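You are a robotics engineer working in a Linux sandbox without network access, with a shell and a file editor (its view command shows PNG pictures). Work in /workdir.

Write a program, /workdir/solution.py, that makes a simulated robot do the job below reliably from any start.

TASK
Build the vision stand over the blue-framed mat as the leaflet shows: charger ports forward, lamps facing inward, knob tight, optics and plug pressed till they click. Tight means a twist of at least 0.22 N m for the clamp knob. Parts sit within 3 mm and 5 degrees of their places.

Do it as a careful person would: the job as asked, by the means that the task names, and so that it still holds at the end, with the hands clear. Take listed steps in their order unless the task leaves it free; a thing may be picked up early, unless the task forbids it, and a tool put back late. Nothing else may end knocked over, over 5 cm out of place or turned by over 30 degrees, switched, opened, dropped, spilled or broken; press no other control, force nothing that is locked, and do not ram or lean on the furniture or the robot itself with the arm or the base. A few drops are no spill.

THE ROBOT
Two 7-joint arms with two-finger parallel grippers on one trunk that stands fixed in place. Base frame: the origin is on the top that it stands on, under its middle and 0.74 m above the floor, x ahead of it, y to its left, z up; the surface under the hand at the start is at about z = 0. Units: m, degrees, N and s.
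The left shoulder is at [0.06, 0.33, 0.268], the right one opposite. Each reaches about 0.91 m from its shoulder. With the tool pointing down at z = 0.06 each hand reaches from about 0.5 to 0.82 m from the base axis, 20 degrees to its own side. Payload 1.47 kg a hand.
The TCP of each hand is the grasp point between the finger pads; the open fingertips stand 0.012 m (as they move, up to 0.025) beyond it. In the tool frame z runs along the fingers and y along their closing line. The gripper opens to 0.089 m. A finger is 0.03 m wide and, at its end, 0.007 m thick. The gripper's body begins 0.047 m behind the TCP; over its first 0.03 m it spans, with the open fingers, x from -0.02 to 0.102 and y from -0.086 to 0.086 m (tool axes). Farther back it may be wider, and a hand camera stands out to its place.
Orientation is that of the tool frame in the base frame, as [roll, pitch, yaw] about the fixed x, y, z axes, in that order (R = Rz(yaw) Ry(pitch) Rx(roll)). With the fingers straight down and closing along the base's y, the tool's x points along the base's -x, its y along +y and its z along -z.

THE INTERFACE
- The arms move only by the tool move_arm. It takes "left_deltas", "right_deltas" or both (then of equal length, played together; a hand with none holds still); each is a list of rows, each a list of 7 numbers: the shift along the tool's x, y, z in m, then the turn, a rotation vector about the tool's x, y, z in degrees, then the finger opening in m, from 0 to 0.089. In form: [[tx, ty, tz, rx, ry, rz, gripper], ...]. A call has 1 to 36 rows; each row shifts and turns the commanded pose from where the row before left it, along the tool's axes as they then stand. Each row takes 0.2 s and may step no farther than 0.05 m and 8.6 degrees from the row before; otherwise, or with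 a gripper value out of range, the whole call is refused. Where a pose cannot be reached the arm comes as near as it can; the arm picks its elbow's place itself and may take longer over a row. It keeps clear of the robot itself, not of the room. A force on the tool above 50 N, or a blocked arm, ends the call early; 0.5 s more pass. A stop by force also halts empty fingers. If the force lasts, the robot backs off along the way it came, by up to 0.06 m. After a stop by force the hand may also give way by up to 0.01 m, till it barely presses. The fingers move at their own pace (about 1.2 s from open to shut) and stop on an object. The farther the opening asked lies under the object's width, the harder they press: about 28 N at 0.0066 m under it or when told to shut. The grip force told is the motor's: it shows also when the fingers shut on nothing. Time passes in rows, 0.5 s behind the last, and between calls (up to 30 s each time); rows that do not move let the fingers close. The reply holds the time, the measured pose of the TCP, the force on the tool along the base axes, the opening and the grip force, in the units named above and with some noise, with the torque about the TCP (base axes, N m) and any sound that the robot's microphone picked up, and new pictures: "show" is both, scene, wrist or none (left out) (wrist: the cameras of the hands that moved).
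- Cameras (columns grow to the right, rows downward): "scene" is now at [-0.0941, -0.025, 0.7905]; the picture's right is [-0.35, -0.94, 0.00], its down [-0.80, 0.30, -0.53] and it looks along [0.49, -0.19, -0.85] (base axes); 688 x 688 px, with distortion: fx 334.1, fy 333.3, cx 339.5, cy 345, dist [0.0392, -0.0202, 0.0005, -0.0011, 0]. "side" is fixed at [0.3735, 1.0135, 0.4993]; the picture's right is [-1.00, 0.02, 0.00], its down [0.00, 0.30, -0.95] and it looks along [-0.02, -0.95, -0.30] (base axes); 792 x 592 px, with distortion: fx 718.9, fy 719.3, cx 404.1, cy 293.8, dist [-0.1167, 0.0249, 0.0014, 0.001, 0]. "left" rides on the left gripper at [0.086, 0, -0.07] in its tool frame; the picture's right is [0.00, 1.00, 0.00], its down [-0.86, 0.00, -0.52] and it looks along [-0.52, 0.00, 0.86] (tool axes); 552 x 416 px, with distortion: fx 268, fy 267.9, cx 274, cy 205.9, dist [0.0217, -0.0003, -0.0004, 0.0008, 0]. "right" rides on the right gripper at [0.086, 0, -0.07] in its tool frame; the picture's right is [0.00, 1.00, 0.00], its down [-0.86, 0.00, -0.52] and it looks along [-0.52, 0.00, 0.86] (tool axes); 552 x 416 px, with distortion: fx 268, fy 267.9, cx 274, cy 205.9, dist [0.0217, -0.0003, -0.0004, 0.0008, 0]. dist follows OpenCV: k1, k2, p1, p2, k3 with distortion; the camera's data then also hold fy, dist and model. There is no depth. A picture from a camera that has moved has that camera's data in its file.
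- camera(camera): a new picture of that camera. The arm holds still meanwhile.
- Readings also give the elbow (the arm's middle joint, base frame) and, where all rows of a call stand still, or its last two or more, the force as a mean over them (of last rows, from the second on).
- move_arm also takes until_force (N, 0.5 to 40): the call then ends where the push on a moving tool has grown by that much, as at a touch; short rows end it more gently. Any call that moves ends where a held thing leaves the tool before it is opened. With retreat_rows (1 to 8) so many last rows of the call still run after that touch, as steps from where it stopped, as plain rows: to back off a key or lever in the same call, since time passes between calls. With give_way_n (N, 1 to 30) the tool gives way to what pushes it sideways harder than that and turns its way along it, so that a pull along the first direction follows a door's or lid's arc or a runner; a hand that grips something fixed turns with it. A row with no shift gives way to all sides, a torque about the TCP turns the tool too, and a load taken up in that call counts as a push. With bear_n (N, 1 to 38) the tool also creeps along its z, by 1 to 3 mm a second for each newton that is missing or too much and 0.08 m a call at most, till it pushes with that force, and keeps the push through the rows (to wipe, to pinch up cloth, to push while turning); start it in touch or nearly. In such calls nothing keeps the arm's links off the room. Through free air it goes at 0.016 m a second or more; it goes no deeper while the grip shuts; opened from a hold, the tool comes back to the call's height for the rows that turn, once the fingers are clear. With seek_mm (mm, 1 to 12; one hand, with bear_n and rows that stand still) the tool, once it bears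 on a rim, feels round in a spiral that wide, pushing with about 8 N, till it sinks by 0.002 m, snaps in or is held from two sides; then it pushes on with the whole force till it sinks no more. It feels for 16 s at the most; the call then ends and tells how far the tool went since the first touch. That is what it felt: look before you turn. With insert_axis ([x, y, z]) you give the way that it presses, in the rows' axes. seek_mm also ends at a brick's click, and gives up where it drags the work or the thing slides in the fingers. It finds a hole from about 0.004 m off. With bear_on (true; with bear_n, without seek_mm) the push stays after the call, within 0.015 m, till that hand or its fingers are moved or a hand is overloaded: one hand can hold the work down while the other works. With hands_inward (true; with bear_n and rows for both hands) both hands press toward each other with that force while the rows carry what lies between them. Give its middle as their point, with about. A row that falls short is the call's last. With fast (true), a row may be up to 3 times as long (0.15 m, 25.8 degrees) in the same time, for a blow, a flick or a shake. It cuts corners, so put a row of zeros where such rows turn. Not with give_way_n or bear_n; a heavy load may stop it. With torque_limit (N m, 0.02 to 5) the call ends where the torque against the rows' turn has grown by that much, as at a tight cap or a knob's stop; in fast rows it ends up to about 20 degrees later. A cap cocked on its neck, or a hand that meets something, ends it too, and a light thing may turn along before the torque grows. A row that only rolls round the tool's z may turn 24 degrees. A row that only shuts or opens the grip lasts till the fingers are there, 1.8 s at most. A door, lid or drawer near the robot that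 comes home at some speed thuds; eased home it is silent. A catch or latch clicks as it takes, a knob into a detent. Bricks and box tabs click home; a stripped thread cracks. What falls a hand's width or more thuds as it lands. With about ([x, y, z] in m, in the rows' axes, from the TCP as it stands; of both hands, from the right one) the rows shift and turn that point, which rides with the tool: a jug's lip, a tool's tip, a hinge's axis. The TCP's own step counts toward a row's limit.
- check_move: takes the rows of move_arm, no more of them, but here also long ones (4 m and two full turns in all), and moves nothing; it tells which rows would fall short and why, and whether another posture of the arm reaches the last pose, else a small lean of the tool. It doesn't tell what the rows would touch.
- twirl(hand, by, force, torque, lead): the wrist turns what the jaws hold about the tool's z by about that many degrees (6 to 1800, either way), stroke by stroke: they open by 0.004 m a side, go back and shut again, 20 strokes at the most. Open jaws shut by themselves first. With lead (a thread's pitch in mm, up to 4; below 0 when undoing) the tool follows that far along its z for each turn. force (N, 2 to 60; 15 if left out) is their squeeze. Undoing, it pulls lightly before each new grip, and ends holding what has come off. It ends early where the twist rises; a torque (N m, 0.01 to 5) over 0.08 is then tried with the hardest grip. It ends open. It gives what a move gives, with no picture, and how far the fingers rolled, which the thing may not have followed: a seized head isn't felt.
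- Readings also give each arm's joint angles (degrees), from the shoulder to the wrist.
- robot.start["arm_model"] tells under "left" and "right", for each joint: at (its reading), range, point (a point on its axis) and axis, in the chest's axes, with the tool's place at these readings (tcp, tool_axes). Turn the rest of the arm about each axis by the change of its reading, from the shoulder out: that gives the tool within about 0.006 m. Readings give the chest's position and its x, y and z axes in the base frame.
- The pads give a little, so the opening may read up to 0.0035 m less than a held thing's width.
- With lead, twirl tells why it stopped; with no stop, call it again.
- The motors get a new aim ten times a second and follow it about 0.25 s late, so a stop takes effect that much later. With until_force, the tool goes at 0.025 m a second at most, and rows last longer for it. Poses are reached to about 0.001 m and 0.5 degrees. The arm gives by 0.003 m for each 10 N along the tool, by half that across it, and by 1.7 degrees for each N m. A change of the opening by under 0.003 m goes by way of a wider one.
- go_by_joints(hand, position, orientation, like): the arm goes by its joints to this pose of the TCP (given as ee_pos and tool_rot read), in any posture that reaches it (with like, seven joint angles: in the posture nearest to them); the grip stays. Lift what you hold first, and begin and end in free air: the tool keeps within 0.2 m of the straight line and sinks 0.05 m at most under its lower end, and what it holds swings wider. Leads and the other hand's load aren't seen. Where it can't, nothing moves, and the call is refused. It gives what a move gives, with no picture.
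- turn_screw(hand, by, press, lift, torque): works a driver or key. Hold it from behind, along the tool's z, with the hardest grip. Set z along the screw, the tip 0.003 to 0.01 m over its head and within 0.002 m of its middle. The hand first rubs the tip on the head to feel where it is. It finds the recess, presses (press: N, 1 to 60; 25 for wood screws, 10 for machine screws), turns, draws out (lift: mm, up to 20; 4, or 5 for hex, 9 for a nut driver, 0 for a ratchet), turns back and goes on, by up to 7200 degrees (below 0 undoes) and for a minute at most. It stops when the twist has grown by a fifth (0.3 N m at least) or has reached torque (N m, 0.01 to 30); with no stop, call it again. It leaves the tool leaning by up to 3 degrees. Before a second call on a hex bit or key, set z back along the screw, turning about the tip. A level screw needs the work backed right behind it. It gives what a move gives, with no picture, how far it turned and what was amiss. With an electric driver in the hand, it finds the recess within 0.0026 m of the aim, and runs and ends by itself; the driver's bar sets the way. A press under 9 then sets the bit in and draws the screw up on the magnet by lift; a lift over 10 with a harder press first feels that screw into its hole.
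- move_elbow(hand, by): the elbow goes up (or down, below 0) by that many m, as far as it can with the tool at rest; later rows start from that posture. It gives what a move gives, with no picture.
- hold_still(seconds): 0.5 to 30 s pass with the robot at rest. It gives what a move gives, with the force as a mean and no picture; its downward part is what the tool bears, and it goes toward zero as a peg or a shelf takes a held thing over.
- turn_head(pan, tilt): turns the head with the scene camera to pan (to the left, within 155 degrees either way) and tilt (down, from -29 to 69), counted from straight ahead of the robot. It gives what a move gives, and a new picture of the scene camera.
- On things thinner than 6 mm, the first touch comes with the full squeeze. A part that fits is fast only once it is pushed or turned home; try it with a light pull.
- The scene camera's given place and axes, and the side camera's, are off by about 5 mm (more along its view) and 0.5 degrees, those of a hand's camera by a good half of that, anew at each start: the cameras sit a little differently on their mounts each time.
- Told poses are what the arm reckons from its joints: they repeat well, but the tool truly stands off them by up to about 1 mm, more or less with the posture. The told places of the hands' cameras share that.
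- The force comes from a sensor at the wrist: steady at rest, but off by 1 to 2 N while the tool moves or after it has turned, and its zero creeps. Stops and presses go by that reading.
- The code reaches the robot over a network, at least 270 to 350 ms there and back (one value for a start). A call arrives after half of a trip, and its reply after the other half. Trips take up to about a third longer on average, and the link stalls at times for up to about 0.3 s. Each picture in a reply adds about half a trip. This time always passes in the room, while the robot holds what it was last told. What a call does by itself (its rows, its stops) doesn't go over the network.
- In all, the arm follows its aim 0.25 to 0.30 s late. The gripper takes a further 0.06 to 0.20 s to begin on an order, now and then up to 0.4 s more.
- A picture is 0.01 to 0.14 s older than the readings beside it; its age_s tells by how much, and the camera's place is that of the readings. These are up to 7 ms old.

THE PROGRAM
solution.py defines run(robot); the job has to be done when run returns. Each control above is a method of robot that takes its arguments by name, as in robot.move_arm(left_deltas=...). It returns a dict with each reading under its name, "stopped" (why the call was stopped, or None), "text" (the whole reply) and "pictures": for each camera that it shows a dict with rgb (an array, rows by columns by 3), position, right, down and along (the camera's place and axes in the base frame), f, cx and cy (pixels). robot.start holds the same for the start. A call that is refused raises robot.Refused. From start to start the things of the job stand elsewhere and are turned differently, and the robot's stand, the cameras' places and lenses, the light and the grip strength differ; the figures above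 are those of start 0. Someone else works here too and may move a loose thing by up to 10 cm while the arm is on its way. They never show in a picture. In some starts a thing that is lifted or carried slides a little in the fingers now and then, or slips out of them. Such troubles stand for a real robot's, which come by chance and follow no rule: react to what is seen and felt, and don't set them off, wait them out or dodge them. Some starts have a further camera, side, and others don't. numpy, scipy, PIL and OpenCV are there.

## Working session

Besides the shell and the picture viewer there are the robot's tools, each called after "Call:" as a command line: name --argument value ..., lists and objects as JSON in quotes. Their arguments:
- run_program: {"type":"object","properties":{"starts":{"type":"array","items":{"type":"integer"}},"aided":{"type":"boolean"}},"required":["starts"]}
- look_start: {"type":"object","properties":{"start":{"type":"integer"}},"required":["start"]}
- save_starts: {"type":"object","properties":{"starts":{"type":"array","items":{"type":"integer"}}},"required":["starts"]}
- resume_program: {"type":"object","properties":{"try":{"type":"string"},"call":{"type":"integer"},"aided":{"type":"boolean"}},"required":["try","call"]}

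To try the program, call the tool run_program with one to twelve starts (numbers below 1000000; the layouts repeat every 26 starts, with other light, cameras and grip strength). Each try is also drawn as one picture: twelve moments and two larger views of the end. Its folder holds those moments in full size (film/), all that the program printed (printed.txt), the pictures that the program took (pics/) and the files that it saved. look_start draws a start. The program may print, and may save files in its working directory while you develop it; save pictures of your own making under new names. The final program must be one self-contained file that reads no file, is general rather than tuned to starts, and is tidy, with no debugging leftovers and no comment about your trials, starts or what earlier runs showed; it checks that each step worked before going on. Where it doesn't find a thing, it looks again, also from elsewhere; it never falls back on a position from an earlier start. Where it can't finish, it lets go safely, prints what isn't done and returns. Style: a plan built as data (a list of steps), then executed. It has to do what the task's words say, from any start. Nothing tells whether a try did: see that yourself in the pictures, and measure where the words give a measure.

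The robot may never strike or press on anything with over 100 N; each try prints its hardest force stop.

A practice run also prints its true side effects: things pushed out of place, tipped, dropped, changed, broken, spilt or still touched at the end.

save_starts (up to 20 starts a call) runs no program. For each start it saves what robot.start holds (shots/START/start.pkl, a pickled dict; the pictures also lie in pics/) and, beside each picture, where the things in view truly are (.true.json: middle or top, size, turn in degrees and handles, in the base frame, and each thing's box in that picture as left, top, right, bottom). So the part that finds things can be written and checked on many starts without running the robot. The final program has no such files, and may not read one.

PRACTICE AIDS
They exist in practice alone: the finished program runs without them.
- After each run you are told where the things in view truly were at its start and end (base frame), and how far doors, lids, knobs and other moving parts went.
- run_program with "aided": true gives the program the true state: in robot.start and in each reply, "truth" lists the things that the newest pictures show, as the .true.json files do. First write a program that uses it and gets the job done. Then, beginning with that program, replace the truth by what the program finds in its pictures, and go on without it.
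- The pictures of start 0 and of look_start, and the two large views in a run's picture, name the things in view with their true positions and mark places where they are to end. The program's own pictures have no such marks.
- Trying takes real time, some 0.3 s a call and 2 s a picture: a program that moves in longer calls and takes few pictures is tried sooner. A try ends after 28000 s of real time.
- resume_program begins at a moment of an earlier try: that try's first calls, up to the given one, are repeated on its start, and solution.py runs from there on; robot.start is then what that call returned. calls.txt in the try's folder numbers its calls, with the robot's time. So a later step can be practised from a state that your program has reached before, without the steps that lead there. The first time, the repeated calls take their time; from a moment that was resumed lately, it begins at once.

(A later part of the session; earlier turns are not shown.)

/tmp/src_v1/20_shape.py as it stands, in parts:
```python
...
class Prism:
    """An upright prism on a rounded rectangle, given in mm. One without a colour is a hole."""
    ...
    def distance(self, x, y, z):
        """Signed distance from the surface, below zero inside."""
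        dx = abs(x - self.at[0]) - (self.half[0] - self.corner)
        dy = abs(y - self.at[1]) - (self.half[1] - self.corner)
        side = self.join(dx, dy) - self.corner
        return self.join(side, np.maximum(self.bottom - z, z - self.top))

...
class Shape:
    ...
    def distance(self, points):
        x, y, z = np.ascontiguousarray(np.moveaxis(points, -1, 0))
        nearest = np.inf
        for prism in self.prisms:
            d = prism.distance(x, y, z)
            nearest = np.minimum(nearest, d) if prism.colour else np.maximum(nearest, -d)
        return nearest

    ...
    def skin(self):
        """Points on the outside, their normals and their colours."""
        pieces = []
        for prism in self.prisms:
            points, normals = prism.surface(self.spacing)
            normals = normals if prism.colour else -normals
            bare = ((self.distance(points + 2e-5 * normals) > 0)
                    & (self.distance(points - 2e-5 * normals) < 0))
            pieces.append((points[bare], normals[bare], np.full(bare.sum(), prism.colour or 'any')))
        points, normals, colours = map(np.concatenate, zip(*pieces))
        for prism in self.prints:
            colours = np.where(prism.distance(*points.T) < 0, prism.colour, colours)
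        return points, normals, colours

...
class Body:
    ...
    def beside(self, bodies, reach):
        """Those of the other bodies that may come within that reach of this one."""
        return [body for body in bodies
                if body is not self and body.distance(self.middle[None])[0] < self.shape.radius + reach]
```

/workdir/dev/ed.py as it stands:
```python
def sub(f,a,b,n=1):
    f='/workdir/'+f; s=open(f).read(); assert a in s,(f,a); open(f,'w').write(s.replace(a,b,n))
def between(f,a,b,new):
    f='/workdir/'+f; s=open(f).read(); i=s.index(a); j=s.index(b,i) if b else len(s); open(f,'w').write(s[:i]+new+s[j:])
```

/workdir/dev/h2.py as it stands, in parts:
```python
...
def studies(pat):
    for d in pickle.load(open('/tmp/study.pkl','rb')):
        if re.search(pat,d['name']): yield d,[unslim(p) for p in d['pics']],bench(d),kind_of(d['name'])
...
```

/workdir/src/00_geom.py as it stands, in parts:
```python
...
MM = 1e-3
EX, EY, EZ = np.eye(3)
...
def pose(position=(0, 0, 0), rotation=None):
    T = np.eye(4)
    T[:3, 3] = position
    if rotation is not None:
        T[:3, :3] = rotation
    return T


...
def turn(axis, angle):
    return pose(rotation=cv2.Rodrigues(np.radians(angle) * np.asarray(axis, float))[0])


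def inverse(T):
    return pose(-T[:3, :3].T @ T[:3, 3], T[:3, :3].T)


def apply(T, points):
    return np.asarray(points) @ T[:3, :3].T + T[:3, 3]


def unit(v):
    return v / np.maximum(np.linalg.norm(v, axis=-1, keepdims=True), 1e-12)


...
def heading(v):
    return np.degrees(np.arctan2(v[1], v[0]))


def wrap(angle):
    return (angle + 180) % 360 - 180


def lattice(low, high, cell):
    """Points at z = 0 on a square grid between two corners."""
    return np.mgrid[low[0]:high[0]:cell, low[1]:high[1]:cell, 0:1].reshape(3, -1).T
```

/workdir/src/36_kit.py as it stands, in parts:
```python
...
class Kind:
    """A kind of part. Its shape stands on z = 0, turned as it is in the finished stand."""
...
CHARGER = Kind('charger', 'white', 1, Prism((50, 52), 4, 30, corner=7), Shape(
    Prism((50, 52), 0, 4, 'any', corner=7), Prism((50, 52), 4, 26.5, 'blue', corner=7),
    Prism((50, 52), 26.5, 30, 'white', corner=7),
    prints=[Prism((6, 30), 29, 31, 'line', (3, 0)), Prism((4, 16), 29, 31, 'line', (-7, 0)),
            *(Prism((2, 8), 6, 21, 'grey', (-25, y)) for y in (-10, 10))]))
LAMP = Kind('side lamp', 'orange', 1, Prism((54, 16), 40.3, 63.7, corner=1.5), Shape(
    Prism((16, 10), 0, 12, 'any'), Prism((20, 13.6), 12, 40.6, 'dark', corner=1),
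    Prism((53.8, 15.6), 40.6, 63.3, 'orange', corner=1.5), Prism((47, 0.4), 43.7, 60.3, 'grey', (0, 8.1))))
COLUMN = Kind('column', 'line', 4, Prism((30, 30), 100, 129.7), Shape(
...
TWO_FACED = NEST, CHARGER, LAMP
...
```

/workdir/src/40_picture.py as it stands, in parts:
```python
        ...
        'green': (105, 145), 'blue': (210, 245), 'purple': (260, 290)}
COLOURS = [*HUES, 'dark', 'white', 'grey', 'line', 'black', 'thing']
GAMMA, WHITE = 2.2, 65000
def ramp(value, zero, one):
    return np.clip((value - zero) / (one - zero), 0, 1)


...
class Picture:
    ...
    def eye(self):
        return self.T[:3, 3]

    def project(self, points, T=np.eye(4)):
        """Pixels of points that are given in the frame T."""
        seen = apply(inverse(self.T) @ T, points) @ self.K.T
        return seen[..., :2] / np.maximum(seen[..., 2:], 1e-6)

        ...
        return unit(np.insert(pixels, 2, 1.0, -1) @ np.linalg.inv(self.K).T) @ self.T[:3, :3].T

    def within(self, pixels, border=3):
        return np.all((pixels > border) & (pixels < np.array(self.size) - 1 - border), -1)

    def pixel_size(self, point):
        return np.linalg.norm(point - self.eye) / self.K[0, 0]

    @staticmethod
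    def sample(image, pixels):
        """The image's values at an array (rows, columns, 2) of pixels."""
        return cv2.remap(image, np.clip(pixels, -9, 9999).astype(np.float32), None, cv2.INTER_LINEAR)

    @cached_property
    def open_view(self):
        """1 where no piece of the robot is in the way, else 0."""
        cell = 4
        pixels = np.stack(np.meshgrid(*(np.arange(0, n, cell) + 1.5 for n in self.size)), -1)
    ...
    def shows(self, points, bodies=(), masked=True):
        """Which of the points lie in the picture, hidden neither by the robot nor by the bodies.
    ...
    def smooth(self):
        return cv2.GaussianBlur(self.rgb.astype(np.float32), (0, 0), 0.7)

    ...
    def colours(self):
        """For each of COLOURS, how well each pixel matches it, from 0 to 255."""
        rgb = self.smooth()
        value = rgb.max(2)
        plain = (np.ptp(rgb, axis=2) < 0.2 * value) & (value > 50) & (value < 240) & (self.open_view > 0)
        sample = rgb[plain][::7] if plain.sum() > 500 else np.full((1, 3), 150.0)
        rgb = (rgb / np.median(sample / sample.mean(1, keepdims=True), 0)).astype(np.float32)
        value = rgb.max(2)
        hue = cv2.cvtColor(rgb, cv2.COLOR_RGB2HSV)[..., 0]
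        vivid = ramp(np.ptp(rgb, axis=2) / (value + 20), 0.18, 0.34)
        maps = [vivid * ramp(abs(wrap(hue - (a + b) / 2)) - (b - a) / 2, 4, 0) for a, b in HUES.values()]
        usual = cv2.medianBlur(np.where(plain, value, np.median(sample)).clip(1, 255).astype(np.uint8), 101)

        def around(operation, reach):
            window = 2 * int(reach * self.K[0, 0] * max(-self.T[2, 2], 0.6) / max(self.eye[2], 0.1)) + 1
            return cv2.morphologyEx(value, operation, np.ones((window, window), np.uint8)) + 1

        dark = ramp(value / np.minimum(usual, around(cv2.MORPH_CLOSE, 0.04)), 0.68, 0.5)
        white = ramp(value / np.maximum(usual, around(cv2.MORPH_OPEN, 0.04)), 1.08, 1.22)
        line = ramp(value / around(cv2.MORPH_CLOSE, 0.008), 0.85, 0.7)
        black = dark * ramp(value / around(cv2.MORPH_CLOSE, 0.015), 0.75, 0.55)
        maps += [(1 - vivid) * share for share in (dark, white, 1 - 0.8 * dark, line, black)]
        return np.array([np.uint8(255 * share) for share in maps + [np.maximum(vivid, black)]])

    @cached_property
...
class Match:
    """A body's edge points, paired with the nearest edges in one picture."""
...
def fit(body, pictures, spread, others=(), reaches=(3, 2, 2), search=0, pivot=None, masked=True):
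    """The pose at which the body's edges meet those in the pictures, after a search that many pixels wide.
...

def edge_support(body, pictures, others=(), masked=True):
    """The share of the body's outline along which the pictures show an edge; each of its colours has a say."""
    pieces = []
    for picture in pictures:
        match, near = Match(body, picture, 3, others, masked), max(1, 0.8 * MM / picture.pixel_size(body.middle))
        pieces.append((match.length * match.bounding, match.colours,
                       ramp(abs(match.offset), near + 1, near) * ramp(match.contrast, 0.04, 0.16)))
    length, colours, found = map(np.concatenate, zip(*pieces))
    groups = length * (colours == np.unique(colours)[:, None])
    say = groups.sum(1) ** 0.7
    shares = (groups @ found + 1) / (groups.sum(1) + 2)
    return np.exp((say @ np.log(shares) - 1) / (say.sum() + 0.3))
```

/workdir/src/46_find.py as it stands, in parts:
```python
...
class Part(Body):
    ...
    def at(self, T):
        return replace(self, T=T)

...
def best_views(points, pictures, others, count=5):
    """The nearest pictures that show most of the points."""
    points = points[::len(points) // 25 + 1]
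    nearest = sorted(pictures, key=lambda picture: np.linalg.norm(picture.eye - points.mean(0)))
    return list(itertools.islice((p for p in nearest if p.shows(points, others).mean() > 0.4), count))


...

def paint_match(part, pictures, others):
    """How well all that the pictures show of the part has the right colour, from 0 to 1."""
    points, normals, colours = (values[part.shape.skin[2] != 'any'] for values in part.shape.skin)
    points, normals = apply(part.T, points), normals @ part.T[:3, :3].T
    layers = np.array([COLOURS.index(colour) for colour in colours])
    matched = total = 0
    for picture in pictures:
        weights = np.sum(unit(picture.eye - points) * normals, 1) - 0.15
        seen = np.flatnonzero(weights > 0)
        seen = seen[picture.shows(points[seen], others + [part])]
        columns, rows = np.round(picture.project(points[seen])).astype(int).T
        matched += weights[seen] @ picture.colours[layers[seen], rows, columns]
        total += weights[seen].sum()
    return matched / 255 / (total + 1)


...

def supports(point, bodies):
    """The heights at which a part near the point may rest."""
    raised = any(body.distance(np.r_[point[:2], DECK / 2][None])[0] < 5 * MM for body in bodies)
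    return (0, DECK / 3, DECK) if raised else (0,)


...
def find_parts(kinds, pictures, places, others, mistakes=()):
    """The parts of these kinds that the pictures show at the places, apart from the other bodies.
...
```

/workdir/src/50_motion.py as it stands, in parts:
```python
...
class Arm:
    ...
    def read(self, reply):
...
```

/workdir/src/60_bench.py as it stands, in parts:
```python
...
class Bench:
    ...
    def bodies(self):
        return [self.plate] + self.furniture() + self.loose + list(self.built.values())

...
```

View /workdir/pics/a.png

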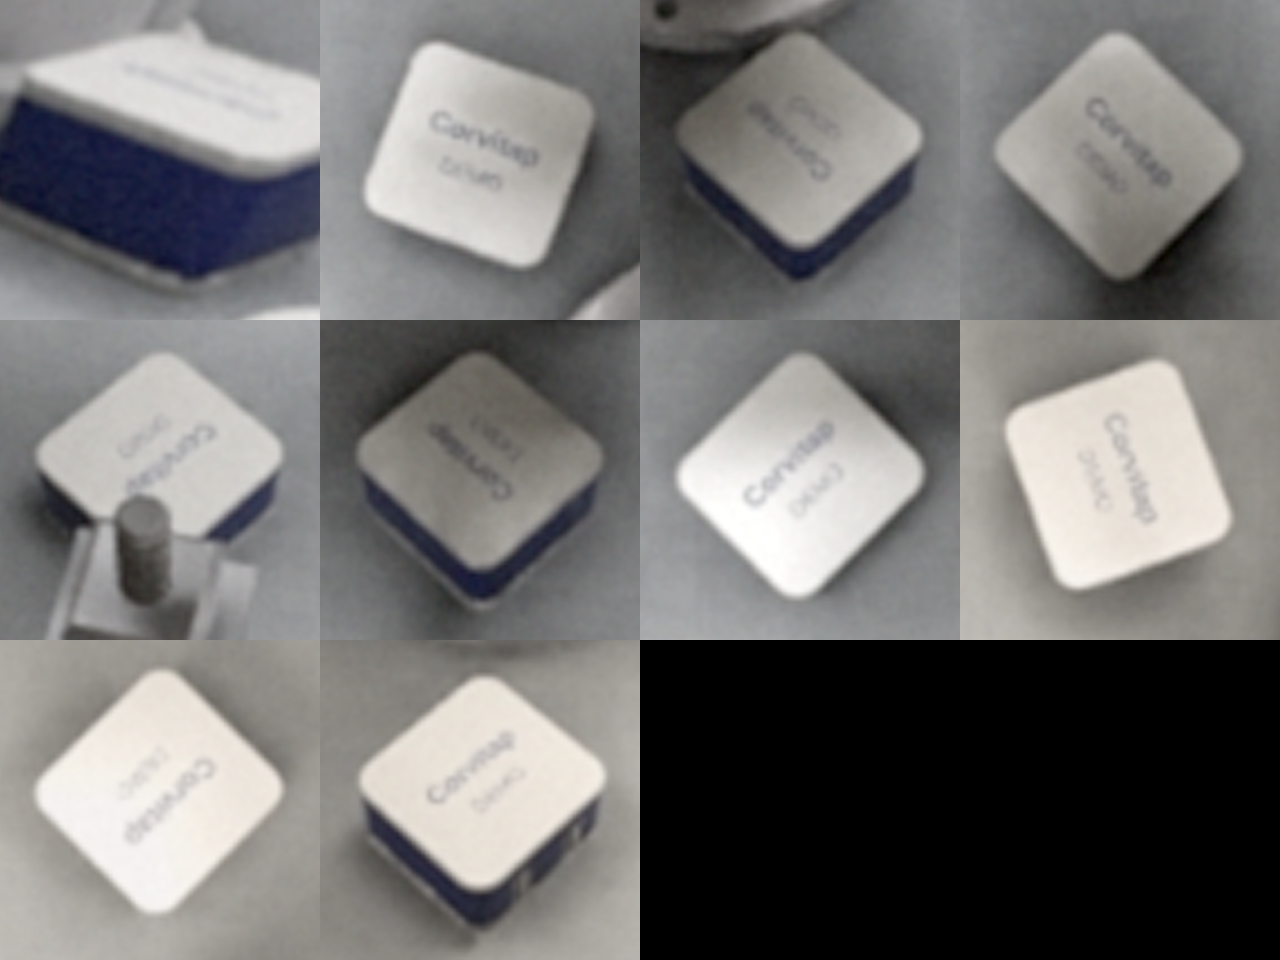

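```bash
cd /workdir && export OMP_NUM_THREADS=1 OPENBLAS_NUM_THREADS=1; cat > /tmp/e.py <<'E'
exec(open('dev/ed.py').read())
sub('src/40_picture.py',"'line', 'black', 'thing']","'line', 'black', 'thing', 'print']")
sub('src/40_picture.py',"""        def around(operation, reach):
            window = 2 * int(reach * self.K[0, 0] * max(-self.T[2, 2], 0.6) / max(self.eye[2], 0.1)) + 1
            return cv2.morphologyEx(value, operation, np.ones((window, window), np.uint8)) + 1
""","""        def window(reach):
            return 2 * int(reach * self.K[0, 0] * max(-self.T[2, 2], 0.6) / max(self.eye[2], 0.1)) + 1

        def around(operation, reach):
            return cv2.morphologyEx(value, operation, np.ones((window(reach),) * 2, np.uint8)) + 1
""")
sub('src/40_picture.py',"""        return np.array([np.uint8(255 * share) for share in maps + [np.maximum(vivid, black)]])
""","""        green = self.smooth()[..., 1]
        marks = abs(green - cv2.medianBlur(np.uint8(green + 0.5), window(0.009))) / (green + 80)
        return np.array([np.uint8(255 * share) for share in maps + [np.maximum(vivid, black), ramp(marks, 0.008, 0.025)]])
""")
between('src/40_picture.py','def edge_support(','    groups = length','''def edge_hits(body, pictures, others, masked=True):
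    """The pieces of the body's edges in all pictures: length, whether of its outline, colour, whether it shows."""
    pieces = []
    for picture in pictures:
        match, near = Match(body, picture, 3, others, masked), max(1, 0.8 * MM / picture.pixel_size(body.middle))
        pieces.append((match.length, match.bounding, match.colours,
                       ramp(abs(match.offset), near + 1, near) * ramp(match.contrast, 0.04, 0.16)))
    return map(np.concatenate, zip(*pieces))


def edge_support(body, pictures, others=(), masked=True):
    """The share of the body's outline along which the pictures show an edge; each of its colours has a say."""
    length, bounding, colours, found = edge_hits(body, pictures, others, masked)
''')
sub('src/40_picture.py',"groups = length * (colours","groups = length * bounding * (colours")
sub('src/36_kit.py',"""    Prism((50, 52), 0, 4, 'any', corner=7)""","""    Prism((50, 52), 0, 4, 'grey', corner=7)""")
sub('src/36_kit.py',"""29, 31, 'line', (3, 0)), Prism((4, 16), 29, 31, 'line', (-7, 0)),
            *(Prism((2, 8), 6, 21, 'grey',""","""29, 31, 'print', (3, 0)), Prism((4, 16), 29, 31, 'print', (-7, 0)),
            *(Prism((2, 8), 6, 21, 'print',""")
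sub('src/36_kit.py',"LAMP = Kind(","LAMP_WINDOW = Prism((47, 0.4), 43.7, 60.3, 'grey', (0, 7.9))\nLAMP = Kind(")
sub('src/36_kit.py',"Prism((47, 0.4), 43.7, 60.3, 'grey', (0, 8.1))))","LAMP_WINDOW, prints=[LAMP_WINDOW]))")
sub('src/20_shape.py',"np.where(prism.distance(*points.T) < 0, prism.colour, colours)","np.where(prism.holds(points), prism.colour, colours)")
sub('src/20_shape.py',"    @staticmethod\n    def join","    def holds(self, points):\n        return self.distance(*points.T) < 1e-5\n\n    @staticmethod\n    def join")
between('src/46_find.py','def paint_match(','def supports(','''def evidence(part, pictures, others):
    """How much more of the part's edges and prints the pictures bear out than they deny."""
    length, _, _, found = edge_hits(part, pictures, others)
    total = length @ (found - 0.3)
    for prism, picture in itertools.product(part.shape.prints, pictures):
        points, normals, _ = (values[prism.holds(part.shape.skin[0])] for values in part.shape.skin)
        weights = np.sum(unit(apply(inverse(part.T), picture.eye) - points) * normals, 1) - 0.15
        seen = (weights > 0) & picture.shows(apply(part.T, points), others)
        columns, rows = np.round(picture.project(points[seen], part.T)).astype(int).T
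        total += 2 * weights[seen] @ (picture.colours[COLOURS.index(prism.colour), rows, columns] / 255 - 0.25)
    return total


def oriented(part, pictures, others):
    """The part in that one of the turns with the same outline which suits its edges and its prints best."""
    def turned(T, axis, angle):
        return T @ pose(part.shape.middle) @ turn(axis, angle) @ pose(-part.shape.middle)

    pictures, others = best_views(part.cloud, pictures, others), part.beside(others, 0.12)
    if part.kind not in TWO_FACED or not pictures:
        return part
    ways = 2 if np.ptp((part.shape.high - part.shape.low)[:2]) < 5 * MM else 1
    fits = [fit(part.at(turned(part.T, EZ, angle)), pictures, (2, 2, 0.3, 0, 0, 3), others, search=6)
            for angle in (0, 90)[:ways]]
    options = [(evidence(part.at(turned(turned(T, EZ, half), EX, over)), pictures, others), 90 * quarter + half, over)
               for quarter, T in enumerate(fits) for half in (0, 180)[:2 // part.kind.sides] for over in (0, 180)[:ways]]
    log('oriented', [round(o[0]) for o in options])
    _, angle, over = max(options)
    return part.at(turned(turned(part.T, EZ, angle), EX, over))


''')
E
python3 /tmp/e.py; cat > /tmp/a.py <<'E'
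exec(open('dev/h2.py').read())
log=lambda *a:print(a[1],end=' ')
for nm in ('charger','lamp','nest'):
  for d,pics,B,k in studies(nm):
    f=find_parts([k],pics,d['pos']+lattice((-.03,-.03),(.04,.04),.02),B.bodies())
    if not f: print('NONE',d['run'],d['i']); continue
    t0=f[0].tilt; f=oriented(f[0],pics,B.bodies())
    print(nm,d['run'],d['true'][2],round(t0),round(f.tilt),round(f.rating,2),round(wrap(heading(f.T[:,0])-d['true'][1])))
E
python3 /tmp/a.py
```

```text
[300, 143, 285, 179, 196, 111, 238, 145] charger 020_start1 0 0 0 0.56 90
[354, 175, 350, 175, 421, 243, 515, 211] charger 020_start1 0 0 0 0.51 90
[425, 182, 267, 166, 250, 153, 273, 167] charger 020_start14 0 0 0 0.75 90
[401, 297, 553, 264, 350, 222, 326, 224] charger 020_start17 0 0 0 0.72 90
[588, 309, 400, 297, 360, 235, 341, 221] charger 020_start2 0 0 0 0.68 90
[371, 239, 323, 201, 538, 236, 366, 254] charger 020_start4 0 0 0 0.62 90
[368, 231, 313, 189, 544, 232, 376, 249] charger 020_start4 0 0 0 0.61 90
[532, 238, 410, 285, 284, 172, 344, 214] charger 020_start4 0 0 0 0.69 90
[576, 267, 456, 264, 343, 186, 384, 216] charger 020_start5 0 0 0 0.75 90
[527, 308, 392, 309, 333, 237, 341, 238] charger 020_start7 0 0 0 0.72 91
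[604, 309, 449, 304, 377, 235, 376, 220] charger 020_start9 0 0 0 0.69 90
[585, 310, 394, 298, 347, 221, 338, 210] charger 028_start2 0 0 0 0.69 90
[524, 296, 355, 297, 296, 227, 300, 228] charger 028_start26 0 0 0 0.69 91
[591, 291, 383, 260, 329, 194, 336, 192] charger 028_start32 0 0 0 0.78 90
[564, 288, 391, 243, 384, 215, 403, 233] charger 028_start32 0 0 0 0.66 89
[562, 277, 431, 293, 330, 208, 313, 193] charger 028_start39 0 0 0 0.68 90
[206, 40] lamp 020_start1 0 0 0 0.59 -90
[189, 57] lamp 020_start1 0 0 0 0.74 -90
[76, 35] lamp 020_start14 0 0 0 0.43 -90
[143, 64] lamp 020_start14 0 0 0 0.57 -90
[264, 50] lamp 020_start14 0 0 0 0.76 -90
[125, 35] lamp 020_start17 48 49 49 0.57 -88
[197, 53] lamp 020_start17 0 0 0 0.63 -90
[200, 66] lamp 020_start2 0 0 0 0.68 -90
[152, 56] lamp 020_start2 0 0 0 0.63 -90
[244, 57] lamp 020_start2 0 0 0 0.81 -90
[895, 51] lamp 020_start5 82 82 82 0.51 -155
[228, 34] lamp 020_start5 0 0 0 0.64 -90
[205, 51] lamp 020_start7 0 0 0 0.6 -90
[104, -192] lamp 020_start7 78 77 77 0.57 -141
[93, -168] lamp 020_start7 90 90 90 0.63 -90
[159, 60] lamp 020_start9 0 0 0 0.66 -90
[127, 32] lamp 020_start9 64 65 65 0.48 -89
[88, 49] lamp 020_start9 0 0 0 0.52 -90
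[198, 64] lamp 028_start2 0 0 0 0.66 -90
[152, 60] lamp 028_start2 0 0 0 0.62 -90
[248, 56] lamp 028_start2 0 0 0 0.81 -90
lamp 028_start2 90 90 90 0.41 180
[199, 56] lamp 028_start26 0 0 0 0.63 -89
[213, 66] lamp 028_start26 0 0 0 0.69 -90
lamp 028_start26 0 90 90 0.36 23
lamp 028_start26 0 90 90 0.44 -157
lamp 028_start26 0 90 90 0.44 -161
lamp 028_start26 0 90 90 0.39 21
lamp 028_start26 0 90 90 0.43 -161
lamp 028_start26 0 90 90 0.42 19
lamp 028_start26 0 90 90 0.42 19
lamp 028_start26 0 90 90 0.41 23
lamp 028_start26 0 90 90 0.43 24
lamp 028_start26 0 90 90 0.45 21
lamp 028_start26 0 90 90 0.45 -159
lamp 028_start26 0 90 90 0.45 -158
[209, 48] lamp 028_start32 0 0 0 0.57 -91
[162, 76] lamp 028_start32 0 0 0 0.64 -90
[198, 55] lamp 028_start39 0 0 0 0.59 -90
[208, 36] lamp 028_start39 0 0 0 0.6 -90
[181, 133, 121, 96] nest 020_start1 0 0 0 0.69 -90
[215, 147, 161, 121] nest 020_start14 0 0 0 0.69 90
[225, 145, 150, 111] nest 020_start17 0 0 0 0.75 90
[258, 169, 189, 129] nest 020_start2 0 0 0 0.8 -90
[197, 145, 139, 84] nest 020_start4 0 0 0 0.57 -90
[262, 170, 202, 100] nest 020_start5 0 0 0 0.8 -90
[125, 82, 98, 52] nest 020_start7 0 0 0 0.72 -90
NONE 020_start9 42
[259, 172, 175, 105] nest 028_start2 0 0 0 0.81 -90
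[225, 157, 151, 131] nest 028_start26 0 0 0 0.73 -90
[237, 154, 150, 97] nest 028_start32 0 0 0 0.75 89
[142, 245, 109, 171] nest 028_start32 0 180 0 0.62 -91
[222, 154, 160, 96] nest 028_start39 0 0 0 0.75 -90
[202, 147, 146, 87] nest 028_start4 0 0 0 0.63 90
[101, 35, 54, 16] nest 028_start4 174 180 180 0.56 -89
[129, 153, 118, 132] nest 028_start4 90 90 90 0.47 91
[129, 138, 120, 123] nest 028_start4 90 90 90 0.68 90
[114, 149, 121, 140] nest 028_start4 90 90 90 0.48 90
[137, 164, 128, 146] nest 028_start4 90 90 90 0.54 90
[161, 94, 94, 46] nest 028_start4 180 180 180 0.76 -90
```

```bash
cd /workdir && wc -l src/* && cat mk.sh && cat src/60_bench.py
```

```text
    85 src/00_geom.py
   100 src/10_kin.py
   204 src/20_shape.py
    71 src/30_robot.py
    30 src/35_parts.py
    99 src/36_kit.py
   255 src/40_picture.py
   165 src/45_search.py
   183 src/46_find.py
   332 src/50_motion.py
   222 src/60_bench.py
   318 src/70_grasp.py
   373 src/80_job.py
  2437 total
#!/bin/bash
cd /workdir; cat src/*.py "$@" > solution.py; python3 -m py_compile solution.py; date
# ---------------------------------------------------------------- the workplace as seen

def views(target, distance, azimuths, slants):
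    """Camera poses that look at the target toward these azimuths, slanted so far from straight down."""
    return [pose(target) @ turn(EZ, azimuth + 90) @ turn(EX, 180 - slant) @ shift(z=-distance)
            for slant in slants for azimuth in azimuths]


class Bench:
    """Both arms, and what is known of the workplace."""

    def __init__(self, robot):
        self.robot, self.sounds = robot, []
        self.arms = left, right = Arm(robot, 'left', self.sounds), Arm(robot, 'right', self.sounds)
        left.other, right.other = right, left
        self.plate = self.active = None
        self.calibrated, self.blocked_views = [], []
        self.loose, self.built, self.mistakes, self.last_seen = [], {}, [], {}
        self.things, self.set_aside = np.zeros((0, 3)), Counter()

    def furniture(self):
        return ([Body(shape, self.plate.T @ T) for shape, T in FURNITURE]
                + [Body(MAST_FOOT, pose())] + [arm.foot for arm in self.arms])

    def bodies(self):
        return [self.plate] + self.furniture() + self.loose + list(self.built.values())

    def others(self, part):
        return [body for body in self.bodies() if body is not part]

    def clutter(self):
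        """The points of things that are none of the known bodies."""
        known = cKDTree(np.vstack([body.cloud[:, :2] for body in self.bodies()]))
        return self.things[known.query(self.things[:, :2])[0] > 7 * MM]

    def fitted(self, kind):
        """The part of that kind in the stand; for None, the base plate."""
        return next((part for part in self.built.values() if part.kind is kind), self.plate)

    def goal(self, step):
        """The pose that the step's part is to get."""
        return self.fitted(step.host).T @ pose(np.array(step.seat[:3]) * MM) @ turn(EZ, step.seat[3])

    def missing(self):
        """The kinds of the parts that are neither built in nor known to lie somewhere."""
        return list((Counter(KIT) - Counter(part.kind for part in [*self.loose, *self.built.values()])).elements())

    def forget(self, part):
        self.things = self.clutter()
        self.last_seen[part.kind] = part.middle
        self.loose.remove(part)

    def floor(self, load=None):
        """The height under which a loose part may be anywhere."""
        held = [load] + [arm.load for arm in self.arms]
        kinds = {step.kind for step in PLAN if step not in self.built} - {part.kind for part in held if part}
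        return max([0.07] + [kind.shape.high[2] + 6 * MM for kind in kinds])

    def room(self, low=False):
        """The room for passing over the table or, if low, for reaching down to it."""
        points = [body.cloud for body in self.bodies()]
        if not low:
            points += [apply(self.plate.T @ pose(BERTH) @ T, shape.cloud) for shape, T in FURNITURE]
        return Room(np.vstack(points), Plane(self.plate.T @ WALL), 0.012 if low else self.floor())

    def look(self, eyes, arms=None, ease=1.0):
        """A picture from the first of these camera poses that one of the arms takes with ease, or None."""
        room = self.room()
        for eye in eyes:
            T = eye @ inverse(HAND_CAMERA)
            if self.arms[0].tool_slack(T[:3, 3], T[:3, :3], room, OPEN) < 0 or any(
                    close(eye, other, 0.08, 40) for other in self.blocked_views):
                continue
            options = [(*posture, arm) for arm in arms or self.calibrated
                       for posture in itertools.islice(arm.postures([T], room), 1)]
            for q, awkward, arm in sorted(options, key=lambda o: o[1] + 0.4 * (o[2] is not self.active)):
                try:
                    if awkward < ease and self.use(arm).travel(q, room):
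                        if arm.opening < OPEN:
                            arm.grip(OPEN)
                        return arm.picture()
                except Blocked:
                    self.blocked_views.append(eye)
        return None

    def circle(self, point, distance, azimuth=0.0):
        """Pictures of a point from all round it, as far as the arms can get there."""
        return [picture for side in (45, 135, 225, 315) if (picture := self.look(
            views(point, distance, azimuth + side + np.array([0, -25, 25]), (30, 18, 6)), ease=1.5))]

    def use(self, arm):
        arm.other.park(self.room())
        self.active = arm
        return arm

    def table_points(self):
        """A grid over the part of the table where loose things can be."""
        grid = lattice(TABLE_LOW, TABLE_HIGH, 0.02)
        points = apply(self.plate.T, grid[(grid[:, 0] < 0.2) | (abs(grid[:, 1]) > 0.21)])
        return points[np.all([body.distance(points) > 0 for body in self.furniture()], 0)]

    def explore(self, pictures, points, interest):
        """Take the picture that adds most to what the pictures show of the points."""
        for picture in pictures:
            near = ramp(np.linalg.norm(points - picture.eye, axis=1), 0.55, 0.35)
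            framed = picture.within(picture.project(points))
            interest = interest * (1 - near * (0.25 * framed + 0.4 * picture.shows(points, self.furniture())))
        targets = thinned(points[interest > 0.3 * interest.max()], 0.1)
        eyes = [eye for target in targets for eye in views(target, 0.33, range(0, 360, 45), (15, 35))]

        def gain(eye):
            x, y, z = apply(inverse(eye), points).T
            framed = (abs(x) < 0.95 * z) & (y > -0.7 * z) & (y < 0.3 * z)
            fresh = min([1] + [np.linalg.norm(eye[:3, 3] - picture.eye) for picture in pictures])
            return interest @ (framed * ramp(np.sqrt(x * x + y * y + z * z), 0.55, 0.35)) * ramp(fresh, 0, 0.15)

        return self.look(sorted(eyes, key=gain, reverse=True))

    def calibrate(self, arm, pictures):
        """Find how the arm's camera sits on its mount, and where the plate is, from views all round it.

        Tells whether the pictures agree on that.
        """
        matches = []
        for picture in pictures:
            poses, _ = stencil_of(PLATE).climb(self.plate.T[None], [picture], (6, 6, 0, 0, 0, 1.5))
            alone = fit(Body(PLATE, poses[0]), [picture], (9, 9, 9, 2, 2, 2), reaches=(6, 4, 2, 2))
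            matches.append(Match(Body(PLATE, alone), picture, 2))
        level = shift(*self.plate.T[:2, 3], DECK) @ turn(EZ, heading(self.plate.T[:, 0]))

        def misses(x):
            arm.mount.error = nudge(x[:6])
            return np.concatenate([match.misses(level @ nudge(x[6:])) for match in matches])

        x, weights = np.zeros(12), np.concatenate([match.weights for match in matches]) / 20
        for tolerance in (20, 5, 1, 1):
            x = solve(misses, weights, x, [4 * MM] * 3 + [0.01] * 3 + [0.1, 0.1, 0.5 * MM, 1e-3, 1e-3, 0.1], tolerance)
        log('calibrated', arm.name, len(pictures), np.median(abs(misses(x))), step_of(arm.mount.error) * 1e3)
        if np.median(abs(misses(x))) > 0.6:
            arm.mount.error = pose()
            return False
        self.plate = Body(PLATE, level @ nudge(x[6:]))
        return True

    def search(self, places, pictures, count):
        """Bring up to date what is known to be at the places, from these pictures and more, up to the count."""
        x, y, _ = apply(inverse(self.plate.T), places).T
        interest = 0.05 + ramp(y, 0.48, 0.36) * ramp(x, -0.4, -0.3)
        while len(pictures) < count and (picture := self.explore(pictures, places, interest)):
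            pictures = pictures + [picture]
        for part in [part for part in self.loose if among(part.middle[None], places)[0]]:
            others = self.others(part)
            if len(best_views(part.cloud, pictures, others)) > 1 and settle(part, pictures, others).rating < SURE:
                self.forget(part)
        self.things = np.r_[self.things[~among(self.things, places)], find_clutter(pictures, places)]
        found = find_parts(self.missing(), pictures, places, self.bodies(), self.mistakes)
        log('found', len(pictures), [(p.kind.name, round(p.rating, 2), np.round(p.middle * 1e3), round(p.tilt)) for p in found])
        self.loose += found

    def search_round(self, point, reach):
        places = self.table_points()
        places = places[np.linalg.norm((places - point)[:, :2], axis=1) < reach]
        if len(places):
            self.search(places, self.circle(point * [1, 1, 0], 0.33), 4)

    def study(self, part):
        """The part as it is seen from close by and from all round."""
        others = self.others(part)
        pictures = self.circle(part.middle, self.floor() + 0.16, heading(part.T[:, 0]))
        pictures += part.pictures[:max(3 - len(pictures), 0)]
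        options = [settle(part, pictures, others)]
        if options[0].rating < 0.55 or part.tilt > 1:
            options += find_parts([part.kind], pictures, part.cloud, others, self.mistakes)
        seen = oriented(max(options, key=lambda option: option.rating), pictures, others)
        log('study', part.kind.name, len(pictures), [round(o.rating, 2) for o in options], np.round(seen.off(part.T), 4), round(seen.tilt), seen.middle * 1e3, truth_near(self.robot, seen))
        return replace(seen, studied=True)

    def locate(self, kind):
        """A loose part of that kind. If none is known for sure, it is sought where it was, then everywhere."""
        searches = [lambda: self.search_round(self.last_seen.get(kind, self.plate.middle), 0.16),
                    lambda: self.search(self.table_points(), [], 11)]
        while True:
            part = max((part for part in self.loose if part.kind is kind), key=lambda part: part.rating, default=None)
            if part and not part.studied and (part.rating < 0.5 or part.tilt > 1 or kind in TWO_FACED):
                seen = self.study(part)
                self.forget(part)
                (self.loose if seen.rating > LEAST_RATING else self.mistakes).append(seen)
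            elif part and (part.rating > SURE or not searches):
                return part
            elif searches:
                searches.pop(0)()
            else:
                raise Trouble(f'the {kind.name} is not to be found')

    def sight_plate(self):
        """The base plate as the first pictures show it, or else as the head sees it when it looks round."""
        pictures = [Picture(self.robot.start['pictures'][name], Mount()) for name in ('scene', 'left', 'right')]
        for pan, tilt in ((0, 55), (-30, 50), (30, 50), (-10, 65), (0, 45)):
            if plate := find_plate(pictures):
                return plate
            pictures = [Picture(self.robot.turn_head(pan=pan, tilt=tilt)['pictures']['scene'], Mount())]
        raise Trouble('the base plate is not to be found')

    def survey(self):
        """Find the plate, calibrate the cameras of both hands on it, and find the loose parts."""
        self.plate = self.sight_plate()
        overview = []
        for (ease, distance), arm in itertools.product(((1.0, 0.32), (3.0, 0.36)), self.arms):
            if arm not in self.calibrated:
                middle = self.plate.T[:3, 3]
                azimuths = heading(middle - self.use(arm).chain.shoulder) + np.array([0, -20, 20, -40, 40])
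                pictures = [picture for aside, slant in ((-80, 25), (0, 42), (80, 25), (170, 15)) if (
                    picture := self.look(views(middle, distance, azimuths + aside, slant + np.array([0, 10, -10])),
                                         [arm], ease))]
                if len(pictures) >= 3 and self.calibrate(arm, pictures):
                    overview += pictures
                    self.calibrated.append(arm)
        if not self.calibrated:
            raise Trouble('neither hand gets a good view of the base plate')
        self.search(self.table_points(), overview, len(overview) + 10)
```

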